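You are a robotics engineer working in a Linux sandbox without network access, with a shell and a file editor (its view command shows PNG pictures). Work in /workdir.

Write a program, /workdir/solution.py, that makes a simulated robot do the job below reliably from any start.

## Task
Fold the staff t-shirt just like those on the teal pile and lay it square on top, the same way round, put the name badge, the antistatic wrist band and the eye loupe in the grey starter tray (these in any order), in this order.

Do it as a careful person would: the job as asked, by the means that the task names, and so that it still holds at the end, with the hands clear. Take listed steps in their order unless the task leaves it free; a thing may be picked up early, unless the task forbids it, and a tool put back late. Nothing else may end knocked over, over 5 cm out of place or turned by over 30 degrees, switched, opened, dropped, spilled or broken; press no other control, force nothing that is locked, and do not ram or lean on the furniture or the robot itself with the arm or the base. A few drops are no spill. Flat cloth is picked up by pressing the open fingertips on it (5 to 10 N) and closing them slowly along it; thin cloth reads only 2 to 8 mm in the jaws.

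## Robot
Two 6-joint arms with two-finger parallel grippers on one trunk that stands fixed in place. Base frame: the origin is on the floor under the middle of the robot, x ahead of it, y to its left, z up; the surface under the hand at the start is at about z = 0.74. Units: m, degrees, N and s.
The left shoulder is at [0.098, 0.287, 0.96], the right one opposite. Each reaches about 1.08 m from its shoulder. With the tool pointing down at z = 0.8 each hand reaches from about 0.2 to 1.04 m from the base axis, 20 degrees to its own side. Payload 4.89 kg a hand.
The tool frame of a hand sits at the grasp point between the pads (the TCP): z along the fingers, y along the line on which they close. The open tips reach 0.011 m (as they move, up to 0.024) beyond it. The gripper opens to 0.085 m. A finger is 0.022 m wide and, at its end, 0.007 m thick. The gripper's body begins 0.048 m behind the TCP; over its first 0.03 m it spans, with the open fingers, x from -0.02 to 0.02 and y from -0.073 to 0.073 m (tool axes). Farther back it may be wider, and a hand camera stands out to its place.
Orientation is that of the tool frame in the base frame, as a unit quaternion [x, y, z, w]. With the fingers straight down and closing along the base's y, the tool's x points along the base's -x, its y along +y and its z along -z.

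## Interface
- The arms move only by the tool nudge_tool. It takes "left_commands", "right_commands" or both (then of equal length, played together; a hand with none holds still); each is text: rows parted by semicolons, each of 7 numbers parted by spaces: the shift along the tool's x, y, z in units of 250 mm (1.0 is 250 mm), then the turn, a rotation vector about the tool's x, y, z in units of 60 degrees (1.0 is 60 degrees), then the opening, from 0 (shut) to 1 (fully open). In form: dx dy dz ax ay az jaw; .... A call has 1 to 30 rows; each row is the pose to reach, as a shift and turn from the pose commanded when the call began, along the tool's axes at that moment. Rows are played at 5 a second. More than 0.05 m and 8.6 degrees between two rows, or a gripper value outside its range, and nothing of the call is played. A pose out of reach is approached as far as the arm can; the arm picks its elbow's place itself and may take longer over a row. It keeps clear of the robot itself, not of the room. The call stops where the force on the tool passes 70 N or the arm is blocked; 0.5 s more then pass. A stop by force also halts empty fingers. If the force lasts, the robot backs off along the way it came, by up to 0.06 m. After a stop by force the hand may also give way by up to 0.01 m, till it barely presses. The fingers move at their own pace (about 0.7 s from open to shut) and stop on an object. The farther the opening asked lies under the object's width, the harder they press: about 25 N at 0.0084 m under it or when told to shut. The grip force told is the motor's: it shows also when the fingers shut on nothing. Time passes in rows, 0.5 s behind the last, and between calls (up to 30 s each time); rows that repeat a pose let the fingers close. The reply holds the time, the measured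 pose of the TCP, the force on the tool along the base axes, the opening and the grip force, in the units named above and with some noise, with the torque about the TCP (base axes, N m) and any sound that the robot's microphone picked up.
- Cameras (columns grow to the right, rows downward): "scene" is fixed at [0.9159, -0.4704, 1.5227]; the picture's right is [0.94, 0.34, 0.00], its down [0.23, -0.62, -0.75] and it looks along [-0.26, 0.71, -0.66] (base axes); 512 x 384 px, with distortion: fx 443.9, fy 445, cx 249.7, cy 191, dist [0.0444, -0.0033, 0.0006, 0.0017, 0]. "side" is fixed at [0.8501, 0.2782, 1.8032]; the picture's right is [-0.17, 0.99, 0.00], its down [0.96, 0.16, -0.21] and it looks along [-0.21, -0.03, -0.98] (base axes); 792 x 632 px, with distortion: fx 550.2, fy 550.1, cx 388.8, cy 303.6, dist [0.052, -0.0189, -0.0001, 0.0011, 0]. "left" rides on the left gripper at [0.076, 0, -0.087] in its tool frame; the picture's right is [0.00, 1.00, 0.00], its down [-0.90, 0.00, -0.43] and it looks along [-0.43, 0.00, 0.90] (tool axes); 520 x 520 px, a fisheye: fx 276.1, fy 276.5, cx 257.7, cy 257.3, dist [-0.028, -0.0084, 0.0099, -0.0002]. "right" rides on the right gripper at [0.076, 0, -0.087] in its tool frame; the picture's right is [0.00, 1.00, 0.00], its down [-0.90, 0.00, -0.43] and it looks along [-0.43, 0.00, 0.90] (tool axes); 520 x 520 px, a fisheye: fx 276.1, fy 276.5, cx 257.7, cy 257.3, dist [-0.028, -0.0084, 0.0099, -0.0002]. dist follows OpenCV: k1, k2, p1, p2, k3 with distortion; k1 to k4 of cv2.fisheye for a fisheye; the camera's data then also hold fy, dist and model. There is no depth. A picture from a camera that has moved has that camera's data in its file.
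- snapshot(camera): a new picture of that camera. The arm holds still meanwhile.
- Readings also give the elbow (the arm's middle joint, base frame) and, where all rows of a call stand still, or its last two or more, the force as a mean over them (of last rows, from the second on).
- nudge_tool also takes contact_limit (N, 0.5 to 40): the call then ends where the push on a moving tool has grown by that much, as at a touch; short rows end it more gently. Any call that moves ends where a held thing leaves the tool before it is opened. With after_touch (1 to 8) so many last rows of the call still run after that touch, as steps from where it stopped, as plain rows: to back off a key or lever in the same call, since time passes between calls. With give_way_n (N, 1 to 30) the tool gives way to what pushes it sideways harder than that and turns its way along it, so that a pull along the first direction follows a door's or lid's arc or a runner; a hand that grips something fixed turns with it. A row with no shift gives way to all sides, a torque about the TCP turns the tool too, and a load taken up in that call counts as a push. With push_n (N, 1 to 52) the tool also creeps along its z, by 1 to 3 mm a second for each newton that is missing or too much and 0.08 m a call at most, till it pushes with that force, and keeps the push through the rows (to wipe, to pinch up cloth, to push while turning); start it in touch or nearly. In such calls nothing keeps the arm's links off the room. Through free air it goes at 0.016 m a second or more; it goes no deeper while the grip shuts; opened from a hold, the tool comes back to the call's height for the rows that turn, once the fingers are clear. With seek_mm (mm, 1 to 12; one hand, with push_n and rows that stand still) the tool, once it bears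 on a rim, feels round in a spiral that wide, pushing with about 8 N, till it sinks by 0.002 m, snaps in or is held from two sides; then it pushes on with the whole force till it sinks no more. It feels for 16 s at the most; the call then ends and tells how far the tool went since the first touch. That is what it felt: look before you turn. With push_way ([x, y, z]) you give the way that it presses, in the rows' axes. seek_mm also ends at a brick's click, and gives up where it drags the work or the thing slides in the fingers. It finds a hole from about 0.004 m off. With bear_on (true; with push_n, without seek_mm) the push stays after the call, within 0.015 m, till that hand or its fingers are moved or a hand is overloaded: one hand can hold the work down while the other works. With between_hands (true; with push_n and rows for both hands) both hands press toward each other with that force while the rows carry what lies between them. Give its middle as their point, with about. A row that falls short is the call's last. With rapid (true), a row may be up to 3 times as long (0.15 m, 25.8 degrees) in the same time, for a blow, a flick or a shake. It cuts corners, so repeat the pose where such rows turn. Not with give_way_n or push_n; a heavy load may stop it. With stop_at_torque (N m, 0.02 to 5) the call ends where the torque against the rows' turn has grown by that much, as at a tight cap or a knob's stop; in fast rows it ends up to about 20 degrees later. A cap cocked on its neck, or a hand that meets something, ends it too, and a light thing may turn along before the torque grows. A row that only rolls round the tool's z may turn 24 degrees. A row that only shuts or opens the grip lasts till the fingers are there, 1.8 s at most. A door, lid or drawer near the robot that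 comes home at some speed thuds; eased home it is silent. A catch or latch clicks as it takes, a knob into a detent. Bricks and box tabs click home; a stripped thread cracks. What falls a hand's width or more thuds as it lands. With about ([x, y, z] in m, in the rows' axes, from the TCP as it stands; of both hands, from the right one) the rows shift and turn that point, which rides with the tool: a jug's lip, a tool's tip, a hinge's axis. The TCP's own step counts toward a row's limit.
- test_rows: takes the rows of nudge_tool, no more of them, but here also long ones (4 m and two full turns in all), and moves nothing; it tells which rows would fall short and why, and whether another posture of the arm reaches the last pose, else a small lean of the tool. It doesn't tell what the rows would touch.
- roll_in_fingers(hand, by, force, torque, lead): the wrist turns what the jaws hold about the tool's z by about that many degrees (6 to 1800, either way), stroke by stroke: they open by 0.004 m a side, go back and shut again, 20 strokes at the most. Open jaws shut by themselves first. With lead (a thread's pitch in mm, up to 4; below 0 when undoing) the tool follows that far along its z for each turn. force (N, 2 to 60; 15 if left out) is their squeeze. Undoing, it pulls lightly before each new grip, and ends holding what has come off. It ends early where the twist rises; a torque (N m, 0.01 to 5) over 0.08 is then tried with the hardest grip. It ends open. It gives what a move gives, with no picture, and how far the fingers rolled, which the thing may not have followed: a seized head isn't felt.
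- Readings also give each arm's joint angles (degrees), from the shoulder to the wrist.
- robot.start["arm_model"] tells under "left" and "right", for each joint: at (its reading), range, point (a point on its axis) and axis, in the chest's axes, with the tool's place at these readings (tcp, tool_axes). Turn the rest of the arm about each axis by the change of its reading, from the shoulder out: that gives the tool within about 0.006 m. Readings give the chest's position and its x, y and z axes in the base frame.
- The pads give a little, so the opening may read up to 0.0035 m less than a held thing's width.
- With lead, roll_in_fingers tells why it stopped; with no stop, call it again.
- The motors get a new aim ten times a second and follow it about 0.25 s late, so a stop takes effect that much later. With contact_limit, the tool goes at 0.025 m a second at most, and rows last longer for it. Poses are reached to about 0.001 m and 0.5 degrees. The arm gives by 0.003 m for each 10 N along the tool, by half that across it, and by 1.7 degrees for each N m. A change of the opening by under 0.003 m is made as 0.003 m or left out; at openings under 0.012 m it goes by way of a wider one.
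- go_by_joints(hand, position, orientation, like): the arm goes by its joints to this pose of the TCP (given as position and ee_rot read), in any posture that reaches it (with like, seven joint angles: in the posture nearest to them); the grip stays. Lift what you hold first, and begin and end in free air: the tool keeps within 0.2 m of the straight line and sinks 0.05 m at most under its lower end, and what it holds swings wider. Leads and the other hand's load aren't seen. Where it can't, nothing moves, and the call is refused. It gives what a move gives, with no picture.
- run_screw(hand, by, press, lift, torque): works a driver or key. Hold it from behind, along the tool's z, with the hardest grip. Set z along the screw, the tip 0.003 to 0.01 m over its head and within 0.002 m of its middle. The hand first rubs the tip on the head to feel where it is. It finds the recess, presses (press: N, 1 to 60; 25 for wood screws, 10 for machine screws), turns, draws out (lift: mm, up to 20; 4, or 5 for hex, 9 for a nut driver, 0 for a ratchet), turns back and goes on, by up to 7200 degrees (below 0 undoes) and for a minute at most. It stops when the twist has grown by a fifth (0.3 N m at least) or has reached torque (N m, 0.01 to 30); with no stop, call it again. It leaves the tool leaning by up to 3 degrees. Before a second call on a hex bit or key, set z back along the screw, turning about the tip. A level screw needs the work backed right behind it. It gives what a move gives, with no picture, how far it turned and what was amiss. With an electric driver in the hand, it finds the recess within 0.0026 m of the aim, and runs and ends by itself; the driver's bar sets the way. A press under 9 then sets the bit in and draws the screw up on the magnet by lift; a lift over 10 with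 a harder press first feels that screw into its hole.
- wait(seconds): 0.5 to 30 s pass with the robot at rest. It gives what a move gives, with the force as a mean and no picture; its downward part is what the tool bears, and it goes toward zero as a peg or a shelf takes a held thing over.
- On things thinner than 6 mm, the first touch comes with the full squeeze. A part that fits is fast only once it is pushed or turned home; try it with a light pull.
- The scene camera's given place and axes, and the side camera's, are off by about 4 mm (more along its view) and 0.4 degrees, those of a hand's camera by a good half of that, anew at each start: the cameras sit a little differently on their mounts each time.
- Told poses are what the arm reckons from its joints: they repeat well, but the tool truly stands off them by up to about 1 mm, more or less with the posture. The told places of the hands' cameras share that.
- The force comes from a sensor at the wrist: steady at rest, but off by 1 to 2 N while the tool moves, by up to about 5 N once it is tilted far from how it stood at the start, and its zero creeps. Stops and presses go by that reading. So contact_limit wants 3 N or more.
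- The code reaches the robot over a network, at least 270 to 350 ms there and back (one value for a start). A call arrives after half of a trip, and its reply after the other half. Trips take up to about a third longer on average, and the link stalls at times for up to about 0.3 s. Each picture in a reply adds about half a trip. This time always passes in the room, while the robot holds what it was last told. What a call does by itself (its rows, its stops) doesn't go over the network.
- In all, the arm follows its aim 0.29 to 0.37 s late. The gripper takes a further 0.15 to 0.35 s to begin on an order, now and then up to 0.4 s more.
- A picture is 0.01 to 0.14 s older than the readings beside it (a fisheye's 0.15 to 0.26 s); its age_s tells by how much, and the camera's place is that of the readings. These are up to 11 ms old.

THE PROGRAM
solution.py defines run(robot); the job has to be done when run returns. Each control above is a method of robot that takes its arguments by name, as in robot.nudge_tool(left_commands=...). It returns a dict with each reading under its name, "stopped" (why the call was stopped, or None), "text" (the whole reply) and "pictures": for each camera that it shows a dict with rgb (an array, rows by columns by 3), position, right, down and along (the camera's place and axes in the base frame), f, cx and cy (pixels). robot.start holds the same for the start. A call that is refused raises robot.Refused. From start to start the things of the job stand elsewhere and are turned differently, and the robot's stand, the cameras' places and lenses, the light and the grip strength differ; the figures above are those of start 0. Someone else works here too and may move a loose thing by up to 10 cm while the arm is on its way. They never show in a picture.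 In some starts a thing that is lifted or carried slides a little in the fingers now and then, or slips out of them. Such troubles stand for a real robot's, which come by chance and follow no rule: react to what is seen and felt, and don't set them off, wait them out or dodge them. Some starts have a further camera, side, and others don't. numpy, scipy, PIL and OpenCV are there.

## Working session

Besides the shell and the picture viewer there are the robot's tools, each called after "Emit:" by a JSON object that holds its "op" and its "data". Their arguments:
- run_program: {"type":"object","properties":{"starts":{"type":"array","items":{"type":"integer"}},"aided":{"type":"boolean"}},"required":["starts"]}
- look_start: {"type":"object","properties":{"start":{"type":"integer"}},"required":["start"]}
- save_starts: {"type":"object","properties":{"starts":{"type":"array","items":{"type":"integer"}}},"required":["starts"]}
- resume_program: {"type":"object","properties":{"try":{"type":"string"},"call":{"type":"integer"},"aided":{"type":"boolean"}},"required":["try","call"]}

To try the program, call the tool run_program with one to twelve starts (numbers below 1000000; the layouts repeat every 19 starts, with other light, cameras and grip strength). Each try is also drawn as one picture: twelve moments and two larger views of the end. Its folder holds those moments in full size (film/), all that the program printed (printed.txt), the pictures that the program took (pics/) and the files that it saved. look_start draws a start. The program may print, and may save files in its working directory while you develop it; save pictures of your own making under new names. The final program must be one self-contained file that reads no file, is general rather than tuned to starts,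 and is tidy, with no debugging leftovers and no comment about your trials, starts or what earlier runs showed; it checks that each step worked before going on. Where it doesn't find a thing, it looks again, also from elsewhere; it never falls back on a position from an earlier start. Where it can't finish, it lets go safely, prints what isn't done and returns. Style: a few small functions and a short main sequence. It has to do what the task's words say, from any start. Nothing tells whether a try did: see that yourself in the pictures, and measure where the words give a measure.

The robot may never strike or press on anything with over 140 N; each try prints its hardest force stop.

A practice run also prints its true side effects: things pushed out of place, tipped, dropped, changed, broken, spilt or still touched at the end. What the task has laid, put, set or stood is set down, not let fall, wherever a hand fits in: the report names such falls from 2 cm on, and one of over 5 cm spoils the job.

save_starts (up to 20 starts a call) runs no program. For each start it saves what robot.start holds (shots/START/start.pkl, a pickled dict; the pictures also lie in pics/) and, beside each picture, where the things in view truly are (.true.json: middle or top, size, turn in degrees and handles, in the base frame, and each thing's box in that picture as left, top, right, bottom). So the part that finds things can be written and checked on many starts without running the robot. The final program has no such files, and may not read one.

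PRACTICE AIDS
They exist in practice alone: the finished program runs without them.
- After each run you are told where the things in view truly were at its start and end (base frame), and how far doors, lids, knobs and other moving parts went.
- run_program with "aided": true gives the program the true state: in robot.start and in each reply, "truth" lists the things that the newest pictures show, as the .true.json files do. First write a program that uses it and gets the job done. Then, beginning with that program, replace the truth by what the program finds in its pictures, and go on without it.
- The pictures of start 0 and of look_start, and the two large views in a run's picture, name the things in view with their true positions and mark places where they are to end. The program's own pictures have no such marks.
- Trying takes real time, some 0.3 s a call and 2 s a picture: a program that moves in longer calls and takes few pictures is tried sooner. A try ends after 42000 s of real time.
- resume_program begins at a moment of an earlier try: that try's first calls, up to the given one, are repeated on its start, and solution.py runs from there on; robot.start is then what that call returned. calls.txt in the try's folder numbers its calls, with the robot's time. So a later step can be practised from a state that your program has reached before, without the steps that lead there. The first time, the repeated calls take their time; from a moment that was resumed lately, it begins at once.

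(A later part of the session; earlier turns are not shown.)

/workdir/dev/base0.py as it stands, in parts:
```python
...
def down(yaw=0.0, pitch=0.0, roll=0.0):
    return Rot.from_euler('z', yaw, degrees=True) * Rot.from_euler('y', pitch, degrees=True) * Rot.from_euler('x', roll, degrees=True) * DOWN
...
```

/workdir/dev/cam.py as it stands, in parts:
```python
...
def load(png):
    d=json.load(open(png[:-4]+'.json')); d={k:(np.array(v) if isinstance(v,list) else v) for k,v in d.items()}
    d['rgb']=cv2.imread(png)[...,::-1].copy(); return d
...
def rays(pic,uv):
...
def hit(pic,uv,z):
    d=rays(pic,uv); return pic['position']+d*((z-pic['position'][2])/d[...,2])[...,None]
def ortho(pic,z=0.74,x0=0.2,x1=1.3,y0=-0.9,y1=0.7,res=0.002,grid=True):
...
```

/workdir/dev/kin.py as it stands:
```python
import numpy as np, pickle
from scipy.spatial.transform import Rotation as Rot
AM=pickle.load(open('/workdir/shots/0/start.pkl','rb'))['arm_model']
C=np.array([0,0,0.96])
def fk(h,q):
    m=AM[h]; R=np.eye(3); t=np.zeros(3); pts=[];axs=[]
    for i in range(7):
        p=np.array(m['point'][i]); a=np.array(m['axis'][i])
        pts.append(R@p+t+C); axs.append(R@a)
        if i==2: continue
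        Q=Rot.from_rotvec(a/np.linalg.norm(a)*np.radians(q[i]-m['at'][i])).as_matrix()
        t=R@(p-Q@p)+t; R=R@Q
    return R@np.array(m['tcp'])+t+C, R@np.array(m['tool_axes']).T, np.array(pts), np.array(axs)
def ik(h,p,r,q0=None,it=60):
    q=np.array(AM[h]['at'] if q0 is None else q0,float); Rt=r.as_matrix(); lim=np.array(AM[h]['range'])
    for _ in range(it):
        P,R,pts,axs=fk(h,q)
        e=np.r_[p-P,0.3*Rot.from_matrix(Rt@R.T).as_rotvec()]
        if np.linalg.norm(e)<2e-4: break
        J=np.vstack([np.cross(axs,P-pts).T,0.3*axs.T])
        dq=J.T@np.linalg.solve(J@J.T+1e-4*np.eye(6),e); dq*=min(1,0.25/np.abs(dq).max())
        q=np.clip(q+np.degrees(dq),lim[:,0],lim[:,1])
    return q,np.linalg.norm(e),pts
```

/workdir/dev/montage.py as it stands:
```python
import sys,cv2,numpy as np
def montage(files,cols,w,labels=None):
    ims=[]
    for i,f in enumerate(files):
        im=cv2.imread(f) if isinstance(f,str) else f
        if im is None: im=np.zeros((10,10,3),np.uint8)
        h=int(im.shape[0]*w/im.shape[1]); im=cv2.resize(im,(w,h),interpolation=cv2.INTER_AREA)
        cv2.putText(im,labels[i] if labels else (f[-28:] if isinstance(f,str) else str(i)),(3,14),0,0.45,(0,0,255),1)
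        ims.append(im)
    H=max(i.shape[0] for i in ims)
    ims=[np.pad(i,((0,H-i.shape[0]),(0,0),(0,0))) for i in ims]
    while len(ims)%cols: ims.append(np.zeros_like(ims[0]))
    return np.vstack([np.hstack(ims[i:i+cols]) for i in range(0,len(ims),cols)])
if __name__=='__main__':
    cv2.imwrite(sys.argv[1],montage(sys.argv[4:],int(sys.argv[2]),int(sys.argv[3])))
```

View /tmp/m.jpg

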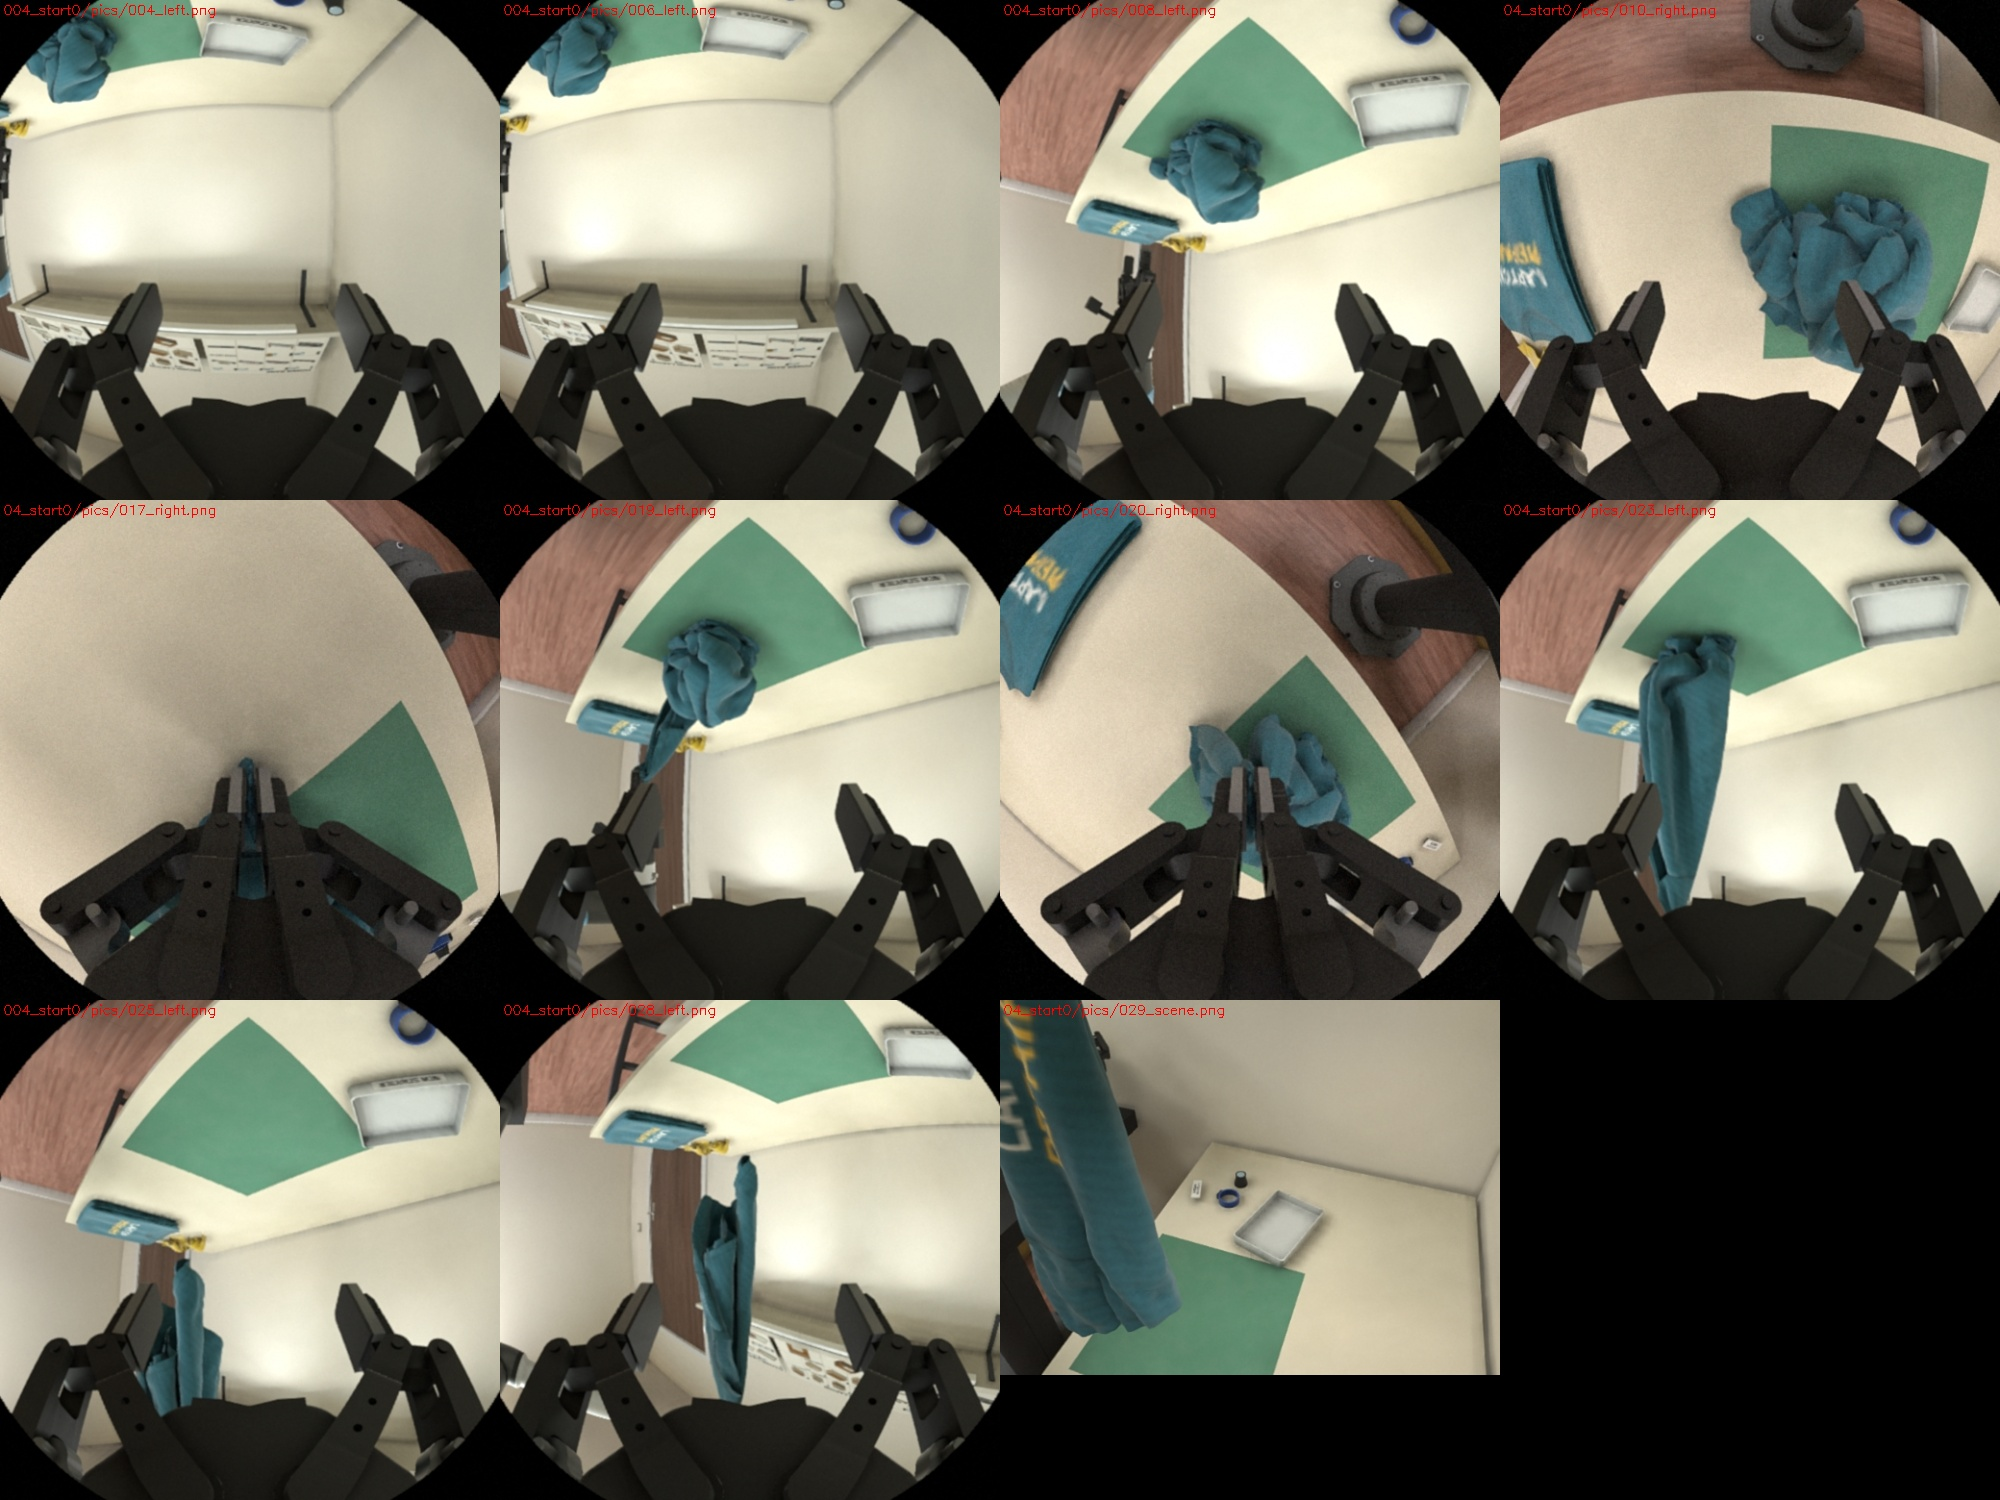

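```bash
cd /workdir/dev; python3 -c "
from kin import *; from base0 import *; from cam import *
np.set_printoptions(precision=3,suppress=True)
q=None
p0=np.array([0.411,0.381,1.115]);p1=np.array([0.35,0.25,1.15])
for t in np.linspace(0,1,6):
    q,e,pts=ik('left',p0+(p1-p0)*t,down(0,-75*t),q); print(q.round(0),round(e,3),pts[3:].round(3).tolist())
p2=np.array([0.35,0.2,1.45])
for t in [0.07,0.14,0.28]:
    q,e,pts=ik('left',p1+(p2-p1)*t,down(0,-75-15*t),q); print(q.round(0),round(e,3),pts[3:].round(3).tolist())
print(load('../runs/004_start0/pics/006_left.png')['position'],load('../runs/004_start0/pics/004_left.png')['position'])
a=load('../runs/004_start0/pics/004_left.png'); b=load('../runs/004_start0/pics/028_left.png')
cv2.imwrite('/tmp/m.jpg',np.hstack([cv2.resize(x['rgb'][...,::-1],None,fx=2,fy=2,interpolation=cv2.INTER_CUBIC) for x in (a,b)]))
"
```

```text
[-16. -23.   0. 112.  89.  90. -16.] 0.0 [[-0.097, 0.368, 1.352], [0.28, 0.476, 1.357], [0.315, 0.354, 1.357], [0.411, 0.381, 1.257]]
[-15. -34.   0. 121. 102.  86. -14.] 0.0 [[-0.168, 0.352, 1.312], [0.21, 0.453, 1.331], [0.243, 0.33, 1.331], [0.362, 0.355, 1.259]]
[-13. -44.   0. 131. 116.  84. -11.] 0.0 [[-0.229, 0.348, 1.263], [0.153, 0.434, 1.29], [0.181, 0.31, 1.29], [0.316, 0.329, 1.252]]
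[ -7. -52.   0. 140. 133.  85.  -5.] 0.0 [[-0.271, 0.373, 1.222], [0.117, 0.42, 1.237], [0.133, 0.294, 1.237], [0.274, 0.302, 1.236]]
[  6. -52.   0. 148. 157.  95.   3.] 0.0 [[-0.272, 0.446, 1.224], [0.115, 0.408, 1.178], [0.103, 0.281, 1.178], [0.239, 0.276, 1.214]]
[ 23. -37.   0. 155. 191. 112.   6.] 0.0 [[-0.178, 0.515, 1.299], [0.141, 0.378, 1.117], [0.09, 0.261, 1.117], [0.213, 0.25, 1.187]]
[ 25. -38.   0. 152. 189. 114.   6.] 0.0 [[-0.178, 0.523, 1.297], [0.145, 0.373, 1.133], [0.091, 0.258, 1.133], [0.212, 0.247, 1.205]]
[ 27. -38.   0. 150. 188. 116.   6.] 0.0 [[-0.176, 0.531, 1.295], [0.149, 0.368, 1.149], [0.092, 0.254, 1.149], [0.212, 0.243, 1.224]]
[ 30. -38.   0. 145. 185. 119.   6.] 0.0 [[-0.169, 0.543, 1.296], [0.156, 0.357, 1.182], [0.094, 0.247, 1.182], [0.211, 0.236, 1.261]]
[0.247 0.249 1.109] [0.246 0.25  1.099]
```

View /tmp/m.jpg

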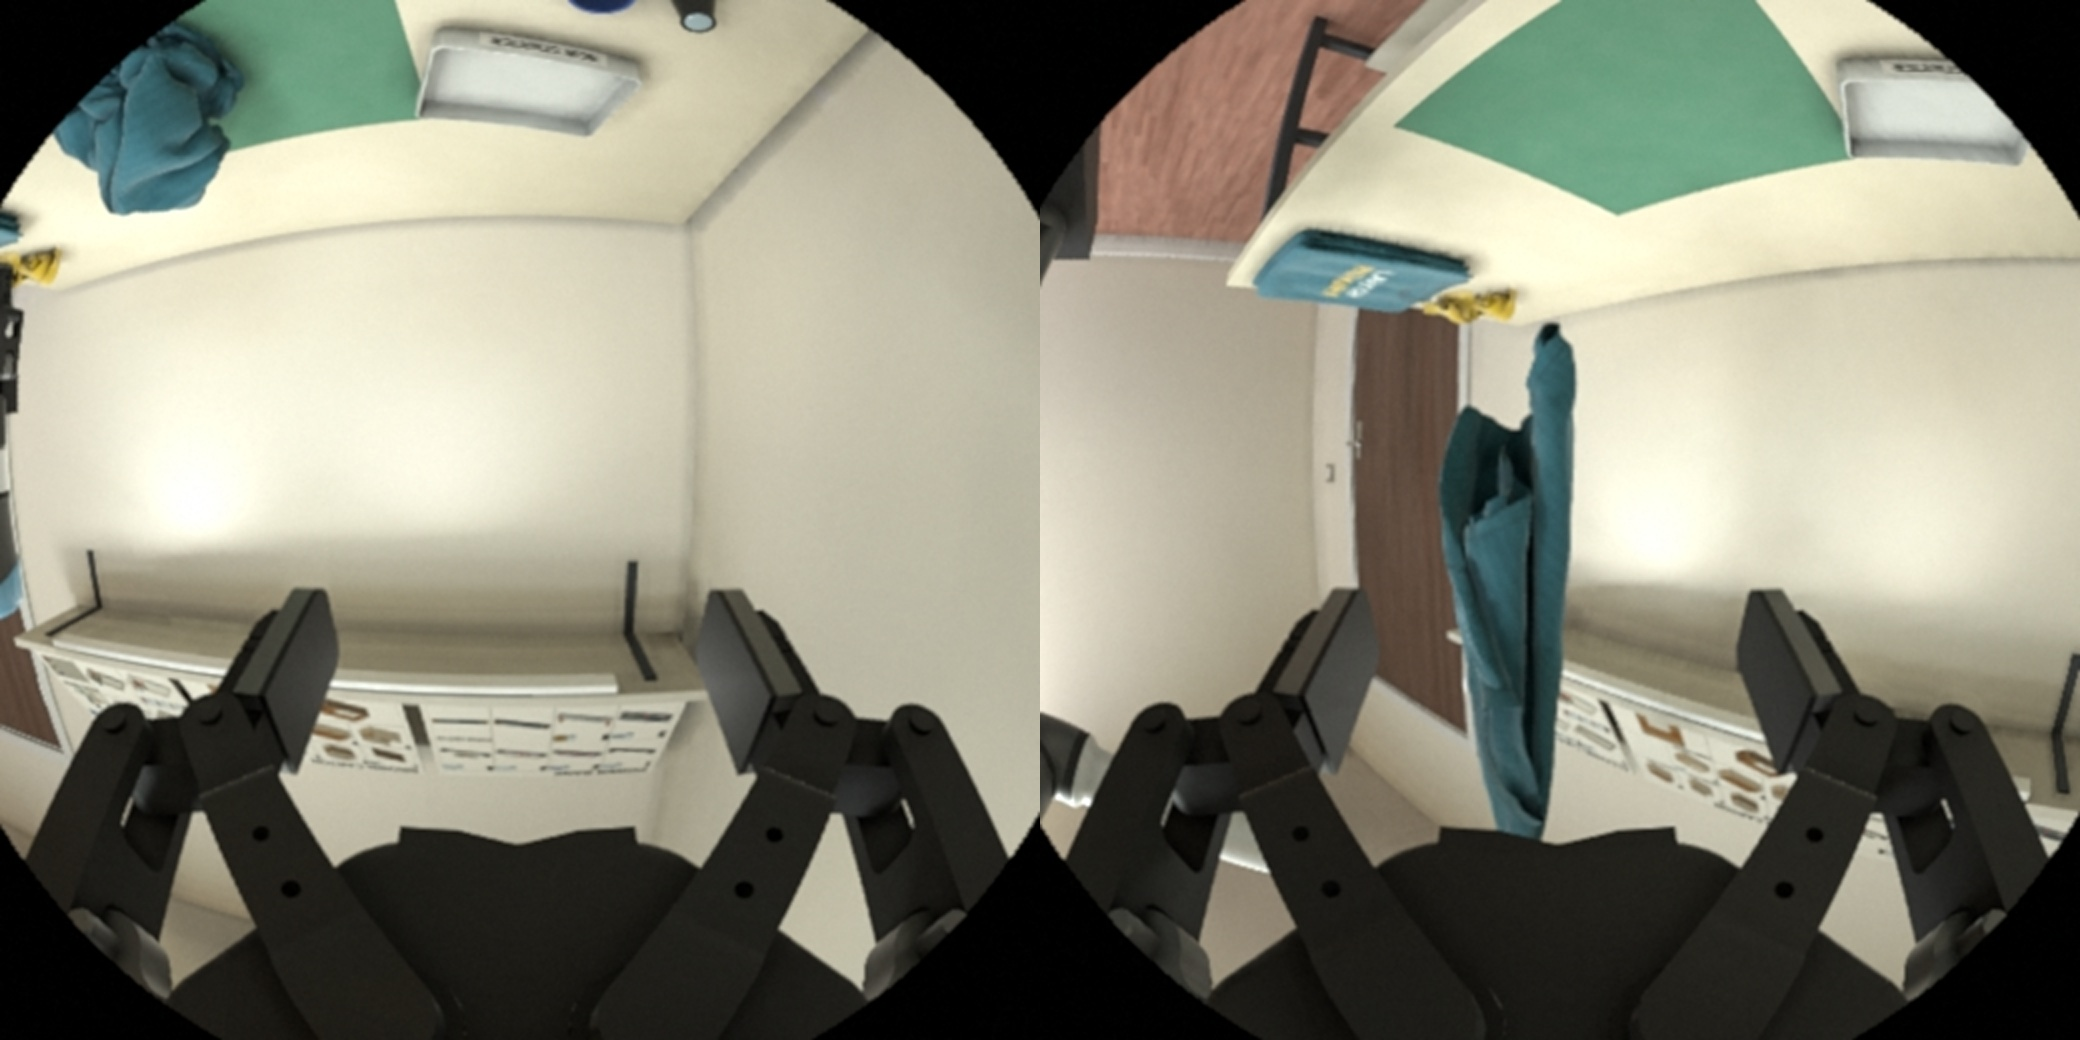

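```bash
cd /workdir/dev; python3 -c "
from cam import *
np.set_printoptions(precision=3,suppress=True)
a=load('../runs/004_start0/pics/004_left.png')
def hp(p,uv,ax,v):
    d=rays(p,np.array(uv)/2); return p['position']+d*(v-p['position'][ax])/d[ax]
c=hit(a,np.array([688,222])/2,0.74); print('corner',c)
s=hp(a,(630,635),0,c[0]); print(s)
for uv in [(650,680),(700,697),(20,638),(400,697),(615,692)]: print(hp(a,uv,2,s[2]))
# table edges over all starts
import pickle
from scipy import ndimage as ni
for s in range(19):
    p=load(f'../shots/{s}/pics/000_left.png'); 
    im=ortho(p,x0=0.1,x1=1.0,y0=-0.3,y1=0.8,res=0.003); cv2.imwrite(f'/tmp/o{s}.png',im)
"; cd ..; python3 dev/montage.py /tmp/m.jpg 5 367 $(for i in $(seq 0 18); do echo /tmp/o$i.png; done)
```

```text
corner [1.159 0.558 0.74 ]
[1.159 0.461 1.485]
[0.978 0.456 1.485]
[0.914 0.517 1.485]
[ 0.953 -0.775  1.485]
[0.93  0.088 1.485]
[0.946 0.396 1.485]
```

View /tmp/m.jpg

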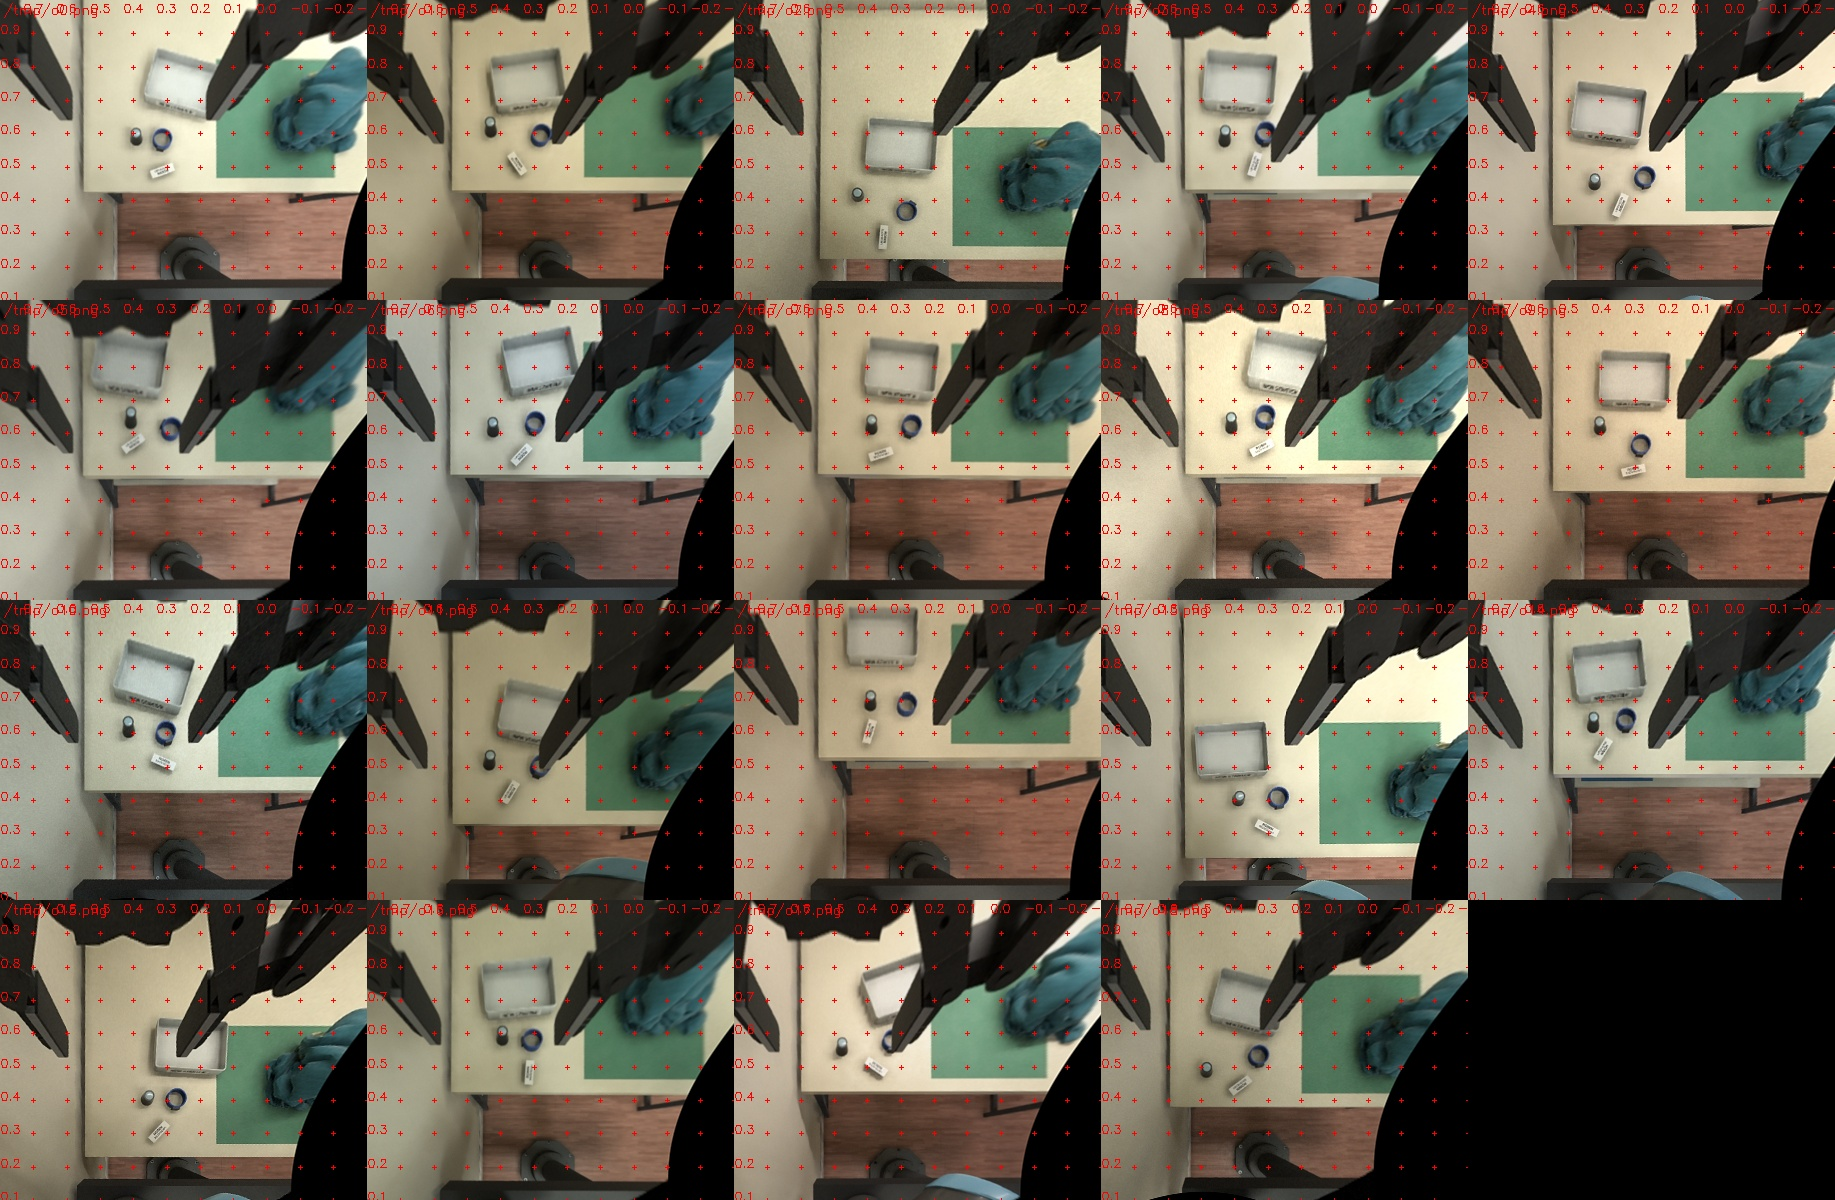

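```bash
cd /workdir; cat > dev/mock.py <<'E'
"""Kinematic stand-in for the robot: checks reach and room clearance of a program's motions."""
import numpy as np, pickle, json, glob, sys
from scipy.spatial.transform import Rotation as Rot
from kin import fk, ik
X0=[.425,.425,.225,.425,.325,.475,.475,.475,.475,.425,.425,.325,.525,.225,.475,.225,.425,.425,.375]
def segdist(a,b,c,d):
    t=np.linspace(0,1,8)[:,None]; return np.linalg.norm((a+(b-a)*t)[:,None]-(c+(d-c)*t)[None],axis=-1).min()
class Mock:
    class Refused(Exception): pass
    def __init__(s,k,quiet=False):
        s.start=pickle.load(open(f'/workdir/shots/{k}/start.pkl','rb')); s.x0=X0[k%19]; s.wall=0.57+(0.05 if k in(17,18) else 0)
        T={}
        for f in glob.glob(f'/workdir/shots/{k}/pics/*.true.json'):
            for t in json.load(open(f))['things']: T[t['name']]=t
        s.start['truth']=list(T.values())
        s.q={h:np.array(s.start[h+'_joint angles']) for h in('left','right')}; s.jaw={'left':1,'right':1}; s.t=0; s.n=0; s.quiet=quiet
    def reply(s):
        r=dict(s.start); r['pictures']={}; r['time_s']=s.t; r['text']=''
        for h in s.q:
            P,R,pts,_=fk(h,s.q[h]); r[h+'_position']=P.round(4).tolist(); r[h+'_ee_rot']=Rot.from_matrix(R).as_quat().tolist(); r[h+'_joint angles']=s.q[h].tolist(); r[h+'_grip_width']=max(0.004,0.085*s.jaw[h]); r[h+'_elbow']=pts[3].tolist()
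        return r
    def chain(s,h):
        P,R,pts,_=fk(h,s.q[h]); return np.array([pts[3],pts[4],pts[5],pts[6],P-R[:,2]*0.06]),P+R@[0.076,0,-0.087],P
    def nudge_tool(s,left_commands=None,right_commands=None,**kw):
        s.n+=1
        rows={h:np.array([[float(v) for v in r.split()] for r in c.split(';')]) for h,c in(('left',left_commands),('right',right_commands)) if c}
        base={h:fk(h,s.q[h])[:2] for h in rows}; n=len(next(iter(rows.values()))); assert n<=30 and all(len(v)==n for v in rows.values())
        k=3 if kw.get('rapid') else 1
        for h,v in rows.items():
            w=np.vstack([np.zeros(7),v]); assert np.linalg.norm(np.diff(w[:,:3],axis=0),axis=1).max()*0.25<=0.05*k+1e-6,'row too long'
            r=Rot.from_rotvec(w[:,3:6]*60,degrees=True); assert np.degrees((r[:-1].inv()*r[1:]).magnitude()).max()<=8.6*k,'turn too long'
        bad={}
        def note(key,v,lim):
            if v<lim: bad[key]=min(bad.get(key,9),round(float(v),3))
        for i in range(n):
            for h,v in rows.items():
                P,R=base[h]; p=P+R@(v[i,:3]*0.25); r=Rot.from_matrix(R)*Rot.from_rotvec(v[i,3:6]*60,degrees=True)
                q,e,_=ik(h,p,r,s.q[h],it=25); note(h+' jump',-np.abs(q-s.q[h]).max(),-25*k); s.q[h]=q; s.jaw[h]=v[i,6]; note(h+' reach',-e,-0.003)
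                c,cam,P=s.chain(h)
                note(h+' wall',s.wall-c[:,1].max()-0.06,0.01)
                note(h+' table',min([c[j,2]-0.74-0.05 for j in range(4) if c[j,0]>s.x0-0.05]+[cam[2]-0.76 if cam[0]>s.x0-0.02 else 1]),0.005)
                note(h+' shelf',min(np.hypot(max(s.x0+0.5-x,0),max(1.46-z,z-1.54,0))-0.06 for x,y,z in np.vstack([c,P])),0.02)
                note(h+' trunk',min(np.hypot(max(x-0.16,0),max(z-0.96,0.85-z,0))-0.05 for x,y,z in np.vstack([c[1:],P])),0.01)
                note(h+' wrist sing',abs(np.sin(np.radians(q[5]))),0.17)
            a,b=s.chain('left')[0],s.chain('right')[0]
            note('arms',min(segdist(a[u],a[u+1],b[w],b[w+1]) for u in range(4) for w in range(4))-0.12,0.02)
        s.t+=n*0.2+0.9
        if bad and not s.quiet: print('  !! call',s.n,bad,{h:fk(h,s.q[h])[0].round(2).tolist() for h in rows})
        s.bad=bad
        return s.reply()
    def wait(s,seconds): s.t+=seconds; return s.reply()
    def snapshot(s,camera): s.n+=1; s.t+=0.4; return {'pictures':{camera:s.start['pictures'].get(camera)},'stopped':None}
if __name__=='__main__':
    import os; sys.path.insert(0,'/workdir'); import solution; os.makedirs('/tmp/mock',exist_ok=True); os.chdir('/tmp/mock')
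    solution.QUIET=True
    for k in sys.argv[1:]:
        m=Mock(int(k)); print('== start',k,'x0',m.x0); solution.run(m); print('time',round(m.t),'calls',m.n)
E
cat > dev/base1.py <<'E'
import numpy as np, cv2, pickle, time
from scipy.spatial.transform import Rotation as Rot, Slerp
QUIET = False
DOWN = Rot.from_quat([0, 1, 0, 0])
BASE = {'left': np.array([0.06, 0.42]), 'right': np.array([0.06, -0.42])}
def down(yaw=0.0, pitch=0.0, roll=0.0):
    return Rot.from_euler('z', yaw, degrees=True) * Rot.from_euler('y', pitch, degrees=True) * Rot.from_euler('x', roll, degrees=True) * DOWN
def lean(h, p, tilt, yaw=0.0):
    """fingers down, closing line turned by yaw, then tipped outward along the arm"""
    d = np.array(p[:2]) - BASE[h]; d /= np.linalg.norm(d)
    return Rot.from_rotvec(np.array([d[1], -d[0], 0]) * tilt, degrees=True) * down(yaw)
def log(*a):
    if not QUIET: print(*a, flush=True)
class Rig:
    def __init__(s, robot):
        s.r = robot; s.last = robot.start; s.T = time.time()
        s.jaw = {h: (0.0 if robot.start[h+'_grasp_force']>3 else min(1, robot.start[h+'_grip_width']/0.085)) for h in ('left', 'right')}
    def pos(s, h): return np.array(s.last[h + '_position'])
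    def rot(s, h): return Rot.from_quat(s.last[h + '_ee_rot'])
    def force(s, h): return np.array(s.last[h + '_ft_force'])
    def play(s, paths, **kw):
        n = len(next(iter(paths.values())))
        for a in range(0, n, 30):
            args = {}
            for h, path in paths.items():
                p0, r0 = s.pos(h), s.rot(h)
                rows = []
                for p, r, j in path[a:a + 30]:
                    rows.append(' '.join('%.5f' % v for v in [*(r0.inv().apply(p - p0) / 0.25), *((r0.inv() * r).as_rotvec(degrees=True) / 60), j]))
                    s.jaw[h] = j
                args[h + '_commands'] = '; '.join(rows)
            s.last = s.r.nudge_tool(**args, **kw)
            if s.last['stopped']:
                log('STOP', s.last['stopped'][:150]); break
        return s.last
    def go(s, *legs, step=0.047, turn=8.0, hold=0, **opts):
        """legs: dicts hand -> (position, rotation, jaw); optional 'step', 'rows'"""
        hands = [h for h in ('left', 'right') if any(h in leg for leg in legs)]
        cur = {h: (s.pos(h), s.rot(h), s.jaw[h]) for h in hands}; paths = {h: [] for h in hands}
        for leg in legs:
            new = {}; n = leg.get('rows', 1)
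            for h in hands:
                g = list(leg.get(h, ())) + [None] * 3
                new[h] = tuple(c if v is None else v for c, v in zip(cur[h], g))
                n = max(n, int(np.ceil(np.linalg.norm(new[h][0] - cur[h][0]) / leg.get('step', step))), int(np.ceil(np.degrees((cur[h][1].inv() * new[h][1]).magnitude()) / turn)))
            for h in hands:
                sl = Slerp([0, 1], Rot.concatenate([cur[h][1], new[h][1]]))
                paths[h] += [(cur[h][0] + (new[h][0] - cur[h][0]) * t, sl(t), new[h][2]) for t in np.arange(1, n + 1) / n]
                cur[h] = (np.array(new[h][0], float), *new[h][1:])
        for h in hands: paths[h] += [cur[h]] * hold
        return s.play(paths, **opts)
    def snap(s, cam):
        return s.r.snapshot(camera=cam)['pictures'][cam]
    def tell(s, tag=''):
        L = s.last
        log(tag, 't=%.1f real=%.0f' % (L['time_s'], time.time() - s.T), *['%s p=%s f=%s w=%.4f' % (h[0], L[h + '_position'], L[h + '_ft_force'], L[h + '_grip_width']) for h in ('left', 'right')])
        t = s.truth()
        if t: log('    own', t['own_corners'], 'neck', t['neck'], 'open', t['lies_open'], 'top', t['top_z'])
    def truth(s):
        for t in s.last.get('truth') or []:
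            if 'own_corners' in t: return t
    def pinch(s, h, xy, r, opening=0.5, z=0.74, push=7):
        s.go({h: ([xy[0], xy[1], z + 0.12], r, opening)}, {h: ([xy[0], xy[1], z + 0.03],)})
        p = s.pos(h)
        s.play({h: [(p, s.rot(h), j) for j in [opening] * 3 + list(np.linspace(opening, 0, 4))[1:] + [0]]}, push_n=push); s.tell('pinched')
E
cat dev/base1.py > solution.py; cat >> solution.py <<'E'
def run(robot):
    g = Rig(robot)
    x0 = {0.64:0.425,0.467:0.225,0.754:0.525,0.553:0.325}[g.truth()['centre'][0]]
    own = lambda i: np.array(g.truth()['own_corners'][i])
    def both(l, r, tl, tr, yl=0, yr=0): return dict(left=(l, lean('left', l, tl, yl)), right=(r, lean('right', r, tr, yr)))
    g.pinch('right', own(2), down(45))
    xs = min(x0 + 0.25, 0.66)
    a = [xs, -0.02, 1.53]; b = [xs, -0.42, 1.1]
    g.go(dict(right=([xs-0.05, -0.15, 1.1], down(30))), dict(right=(a, lean('right', a, 75, 30)), left=([0.45,0.3,1.1],)), hold=3); g.tell('hung'); g.snap('scene')
    g.go(dict(right=(b, lean('right', b, 20, 10)), left=([xs-0.05,0.05,1.05],down(-10)))); g.tell('trailed'); g.snap('left')
    g.pinch('left', own(0)+[0,-0.01,0] if not QUIET else [xs,-0.03], down(-60))
    xs = min(x0 + 0.45, 0.85)
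    g.go(dict(left=(g.pos('left')+[0,0,0.25],)), both([xs, 0.17, 1.25], [xs, -0.5, 1.25], 45, 45, -40, 20), hold=3); g.tell('diagonal'); g.snap('scene'); g.snap('left'); g.snap('right')
    g.go(both([xs, 0.15, 1.15], [xs, -0.5, 1.15], 45, 45, -40, 20), both([xs-0.38, 0.13, 0.8], [xs-0.38, -0.5, 0.85], 0, 0, -40, 20)); g.tell('laid')
    g.go(dict(left=(None,None,0.5),rows=3),dict(left=([xs-0.38,0.1,1.0],None,1)),dict(left=([xs-0.2,-0.1,1.15],down(-20)))); g.snap('left'); g.tell('looked')
    g.pinch('left', own(3) if not QUIET else [xs,-0.1], down(-20))
    l = [xs-0.2, 0.13, 1.38]; r = [xs-0.2, -0.47, 1.38]
    g.go(dict(left=(g.pos('left')+[0,0,0.2],), right=(g.pos('right')+[0,0,0.15],)), both(l, r, 60, 60, -20, 10), hold=3); g.tell('sleeves'); g.snap('scene'); g.snap('left'); g.snap('right')
    xf = min(x0 + 0.6, 0.97)
    g.go(both([xf, 0.13, 1.3], [xf, -0.47, 1.3], 80, 80, -20, 10), hold=2); g.tell('forward')
    g.go(both([xf-0.02, 0.13, 1.2], [xf-0.02, -0.47, 1.2], 70, 70, -20, 10), both([x0+0.1, 0.13, 0.8], [x0+0.1, -0.47, 0.8], 0, 0, -20, 10)); g.tell('flat')
    g.go(dict(left=(None,None,0.5),right=(None,None,0.5),rows=3), dict(left=([x0+0.1,0.15,1.0],None,1),right=([x0+0.1,-0.47,1.0],None,1)), dict(left=([0.45,0.3,1.1],down(0)),right=([min(x0+0.3,0.68),-0.17,1.22],down(0,10)))); g.snap('right'); g.snap('scene'); g.tell('end')
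E
cd dev; python3 mock.py 0 2 12 4
```

```text
== start 0 x0 0.425
  !! call 16 {'left reach': -0.252, 'left table': -0.024} {'left': [0.76, -0.06, 0.63]}
  !! call 17 {'left table': -0.024} {'left': [0.76, -0.06, 0.63]}
  !! call 18 {'left reach': -0.095, 'left jump': -27.244} {'left': [0.65, 0.13, 1.38], 'right': [0.65, -0.47, 1.38]}
time 57 calls 26
== start 2 x0 0.225
time 57 calls 26
== start 12 x0 0.525
  !! call 16 {'left reach': -0.252, 'left table': -0.024} {'left': [0.76, -0.06, 0.63]}
  !! call 17 {'left table': -0.024} {'left': [0.76, -0.06, 0.63]}
  !! call 18 {'left reach': -0.095, 'left jump': -27.255} {'left': [0.65, 0.13, 1.38], 'right': [0.65, -0.47, 1.38]}
time 56 calls 26
== start 4 x0 0.325
  !! call 18 {'left jump': -26.598} {'left': [0.58, 0.13, 1.38], 'right': [0.58, -0.47, 1.38]}
time 57 calls 26
```

```bash
cd /workdir; sed -i 's/xs = min(x0 + 0.45, 0.85)/xs = min(x0 + 0.45, 0.85); xs0=xs/; s/g.pinch(.left., own(3) if not QUIET else \[xs,-0.1\], down(-20))/p=own(3) if not QUIET else [xs-0.05,-0.1]; far=np.hypot(*(p[:2]-BASE["left"])); g.pinch("left", p, lean("left",p,np.clip((far-0.84)*300,0,40),np.degrees(np.arctan2(p[1]-0.42,p[0]-0.06))))/' solution.py; cd dev; python3 mock.py 0 2 12 4
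```

```text
== start 0 x0 0.425
time 56 calls 26
== start 2 x0 0.225
time 56 calls 26
== start 12 x0 0.525
time 56 calls 26
== start 4 x0 0.325
time 57 calls 26
```

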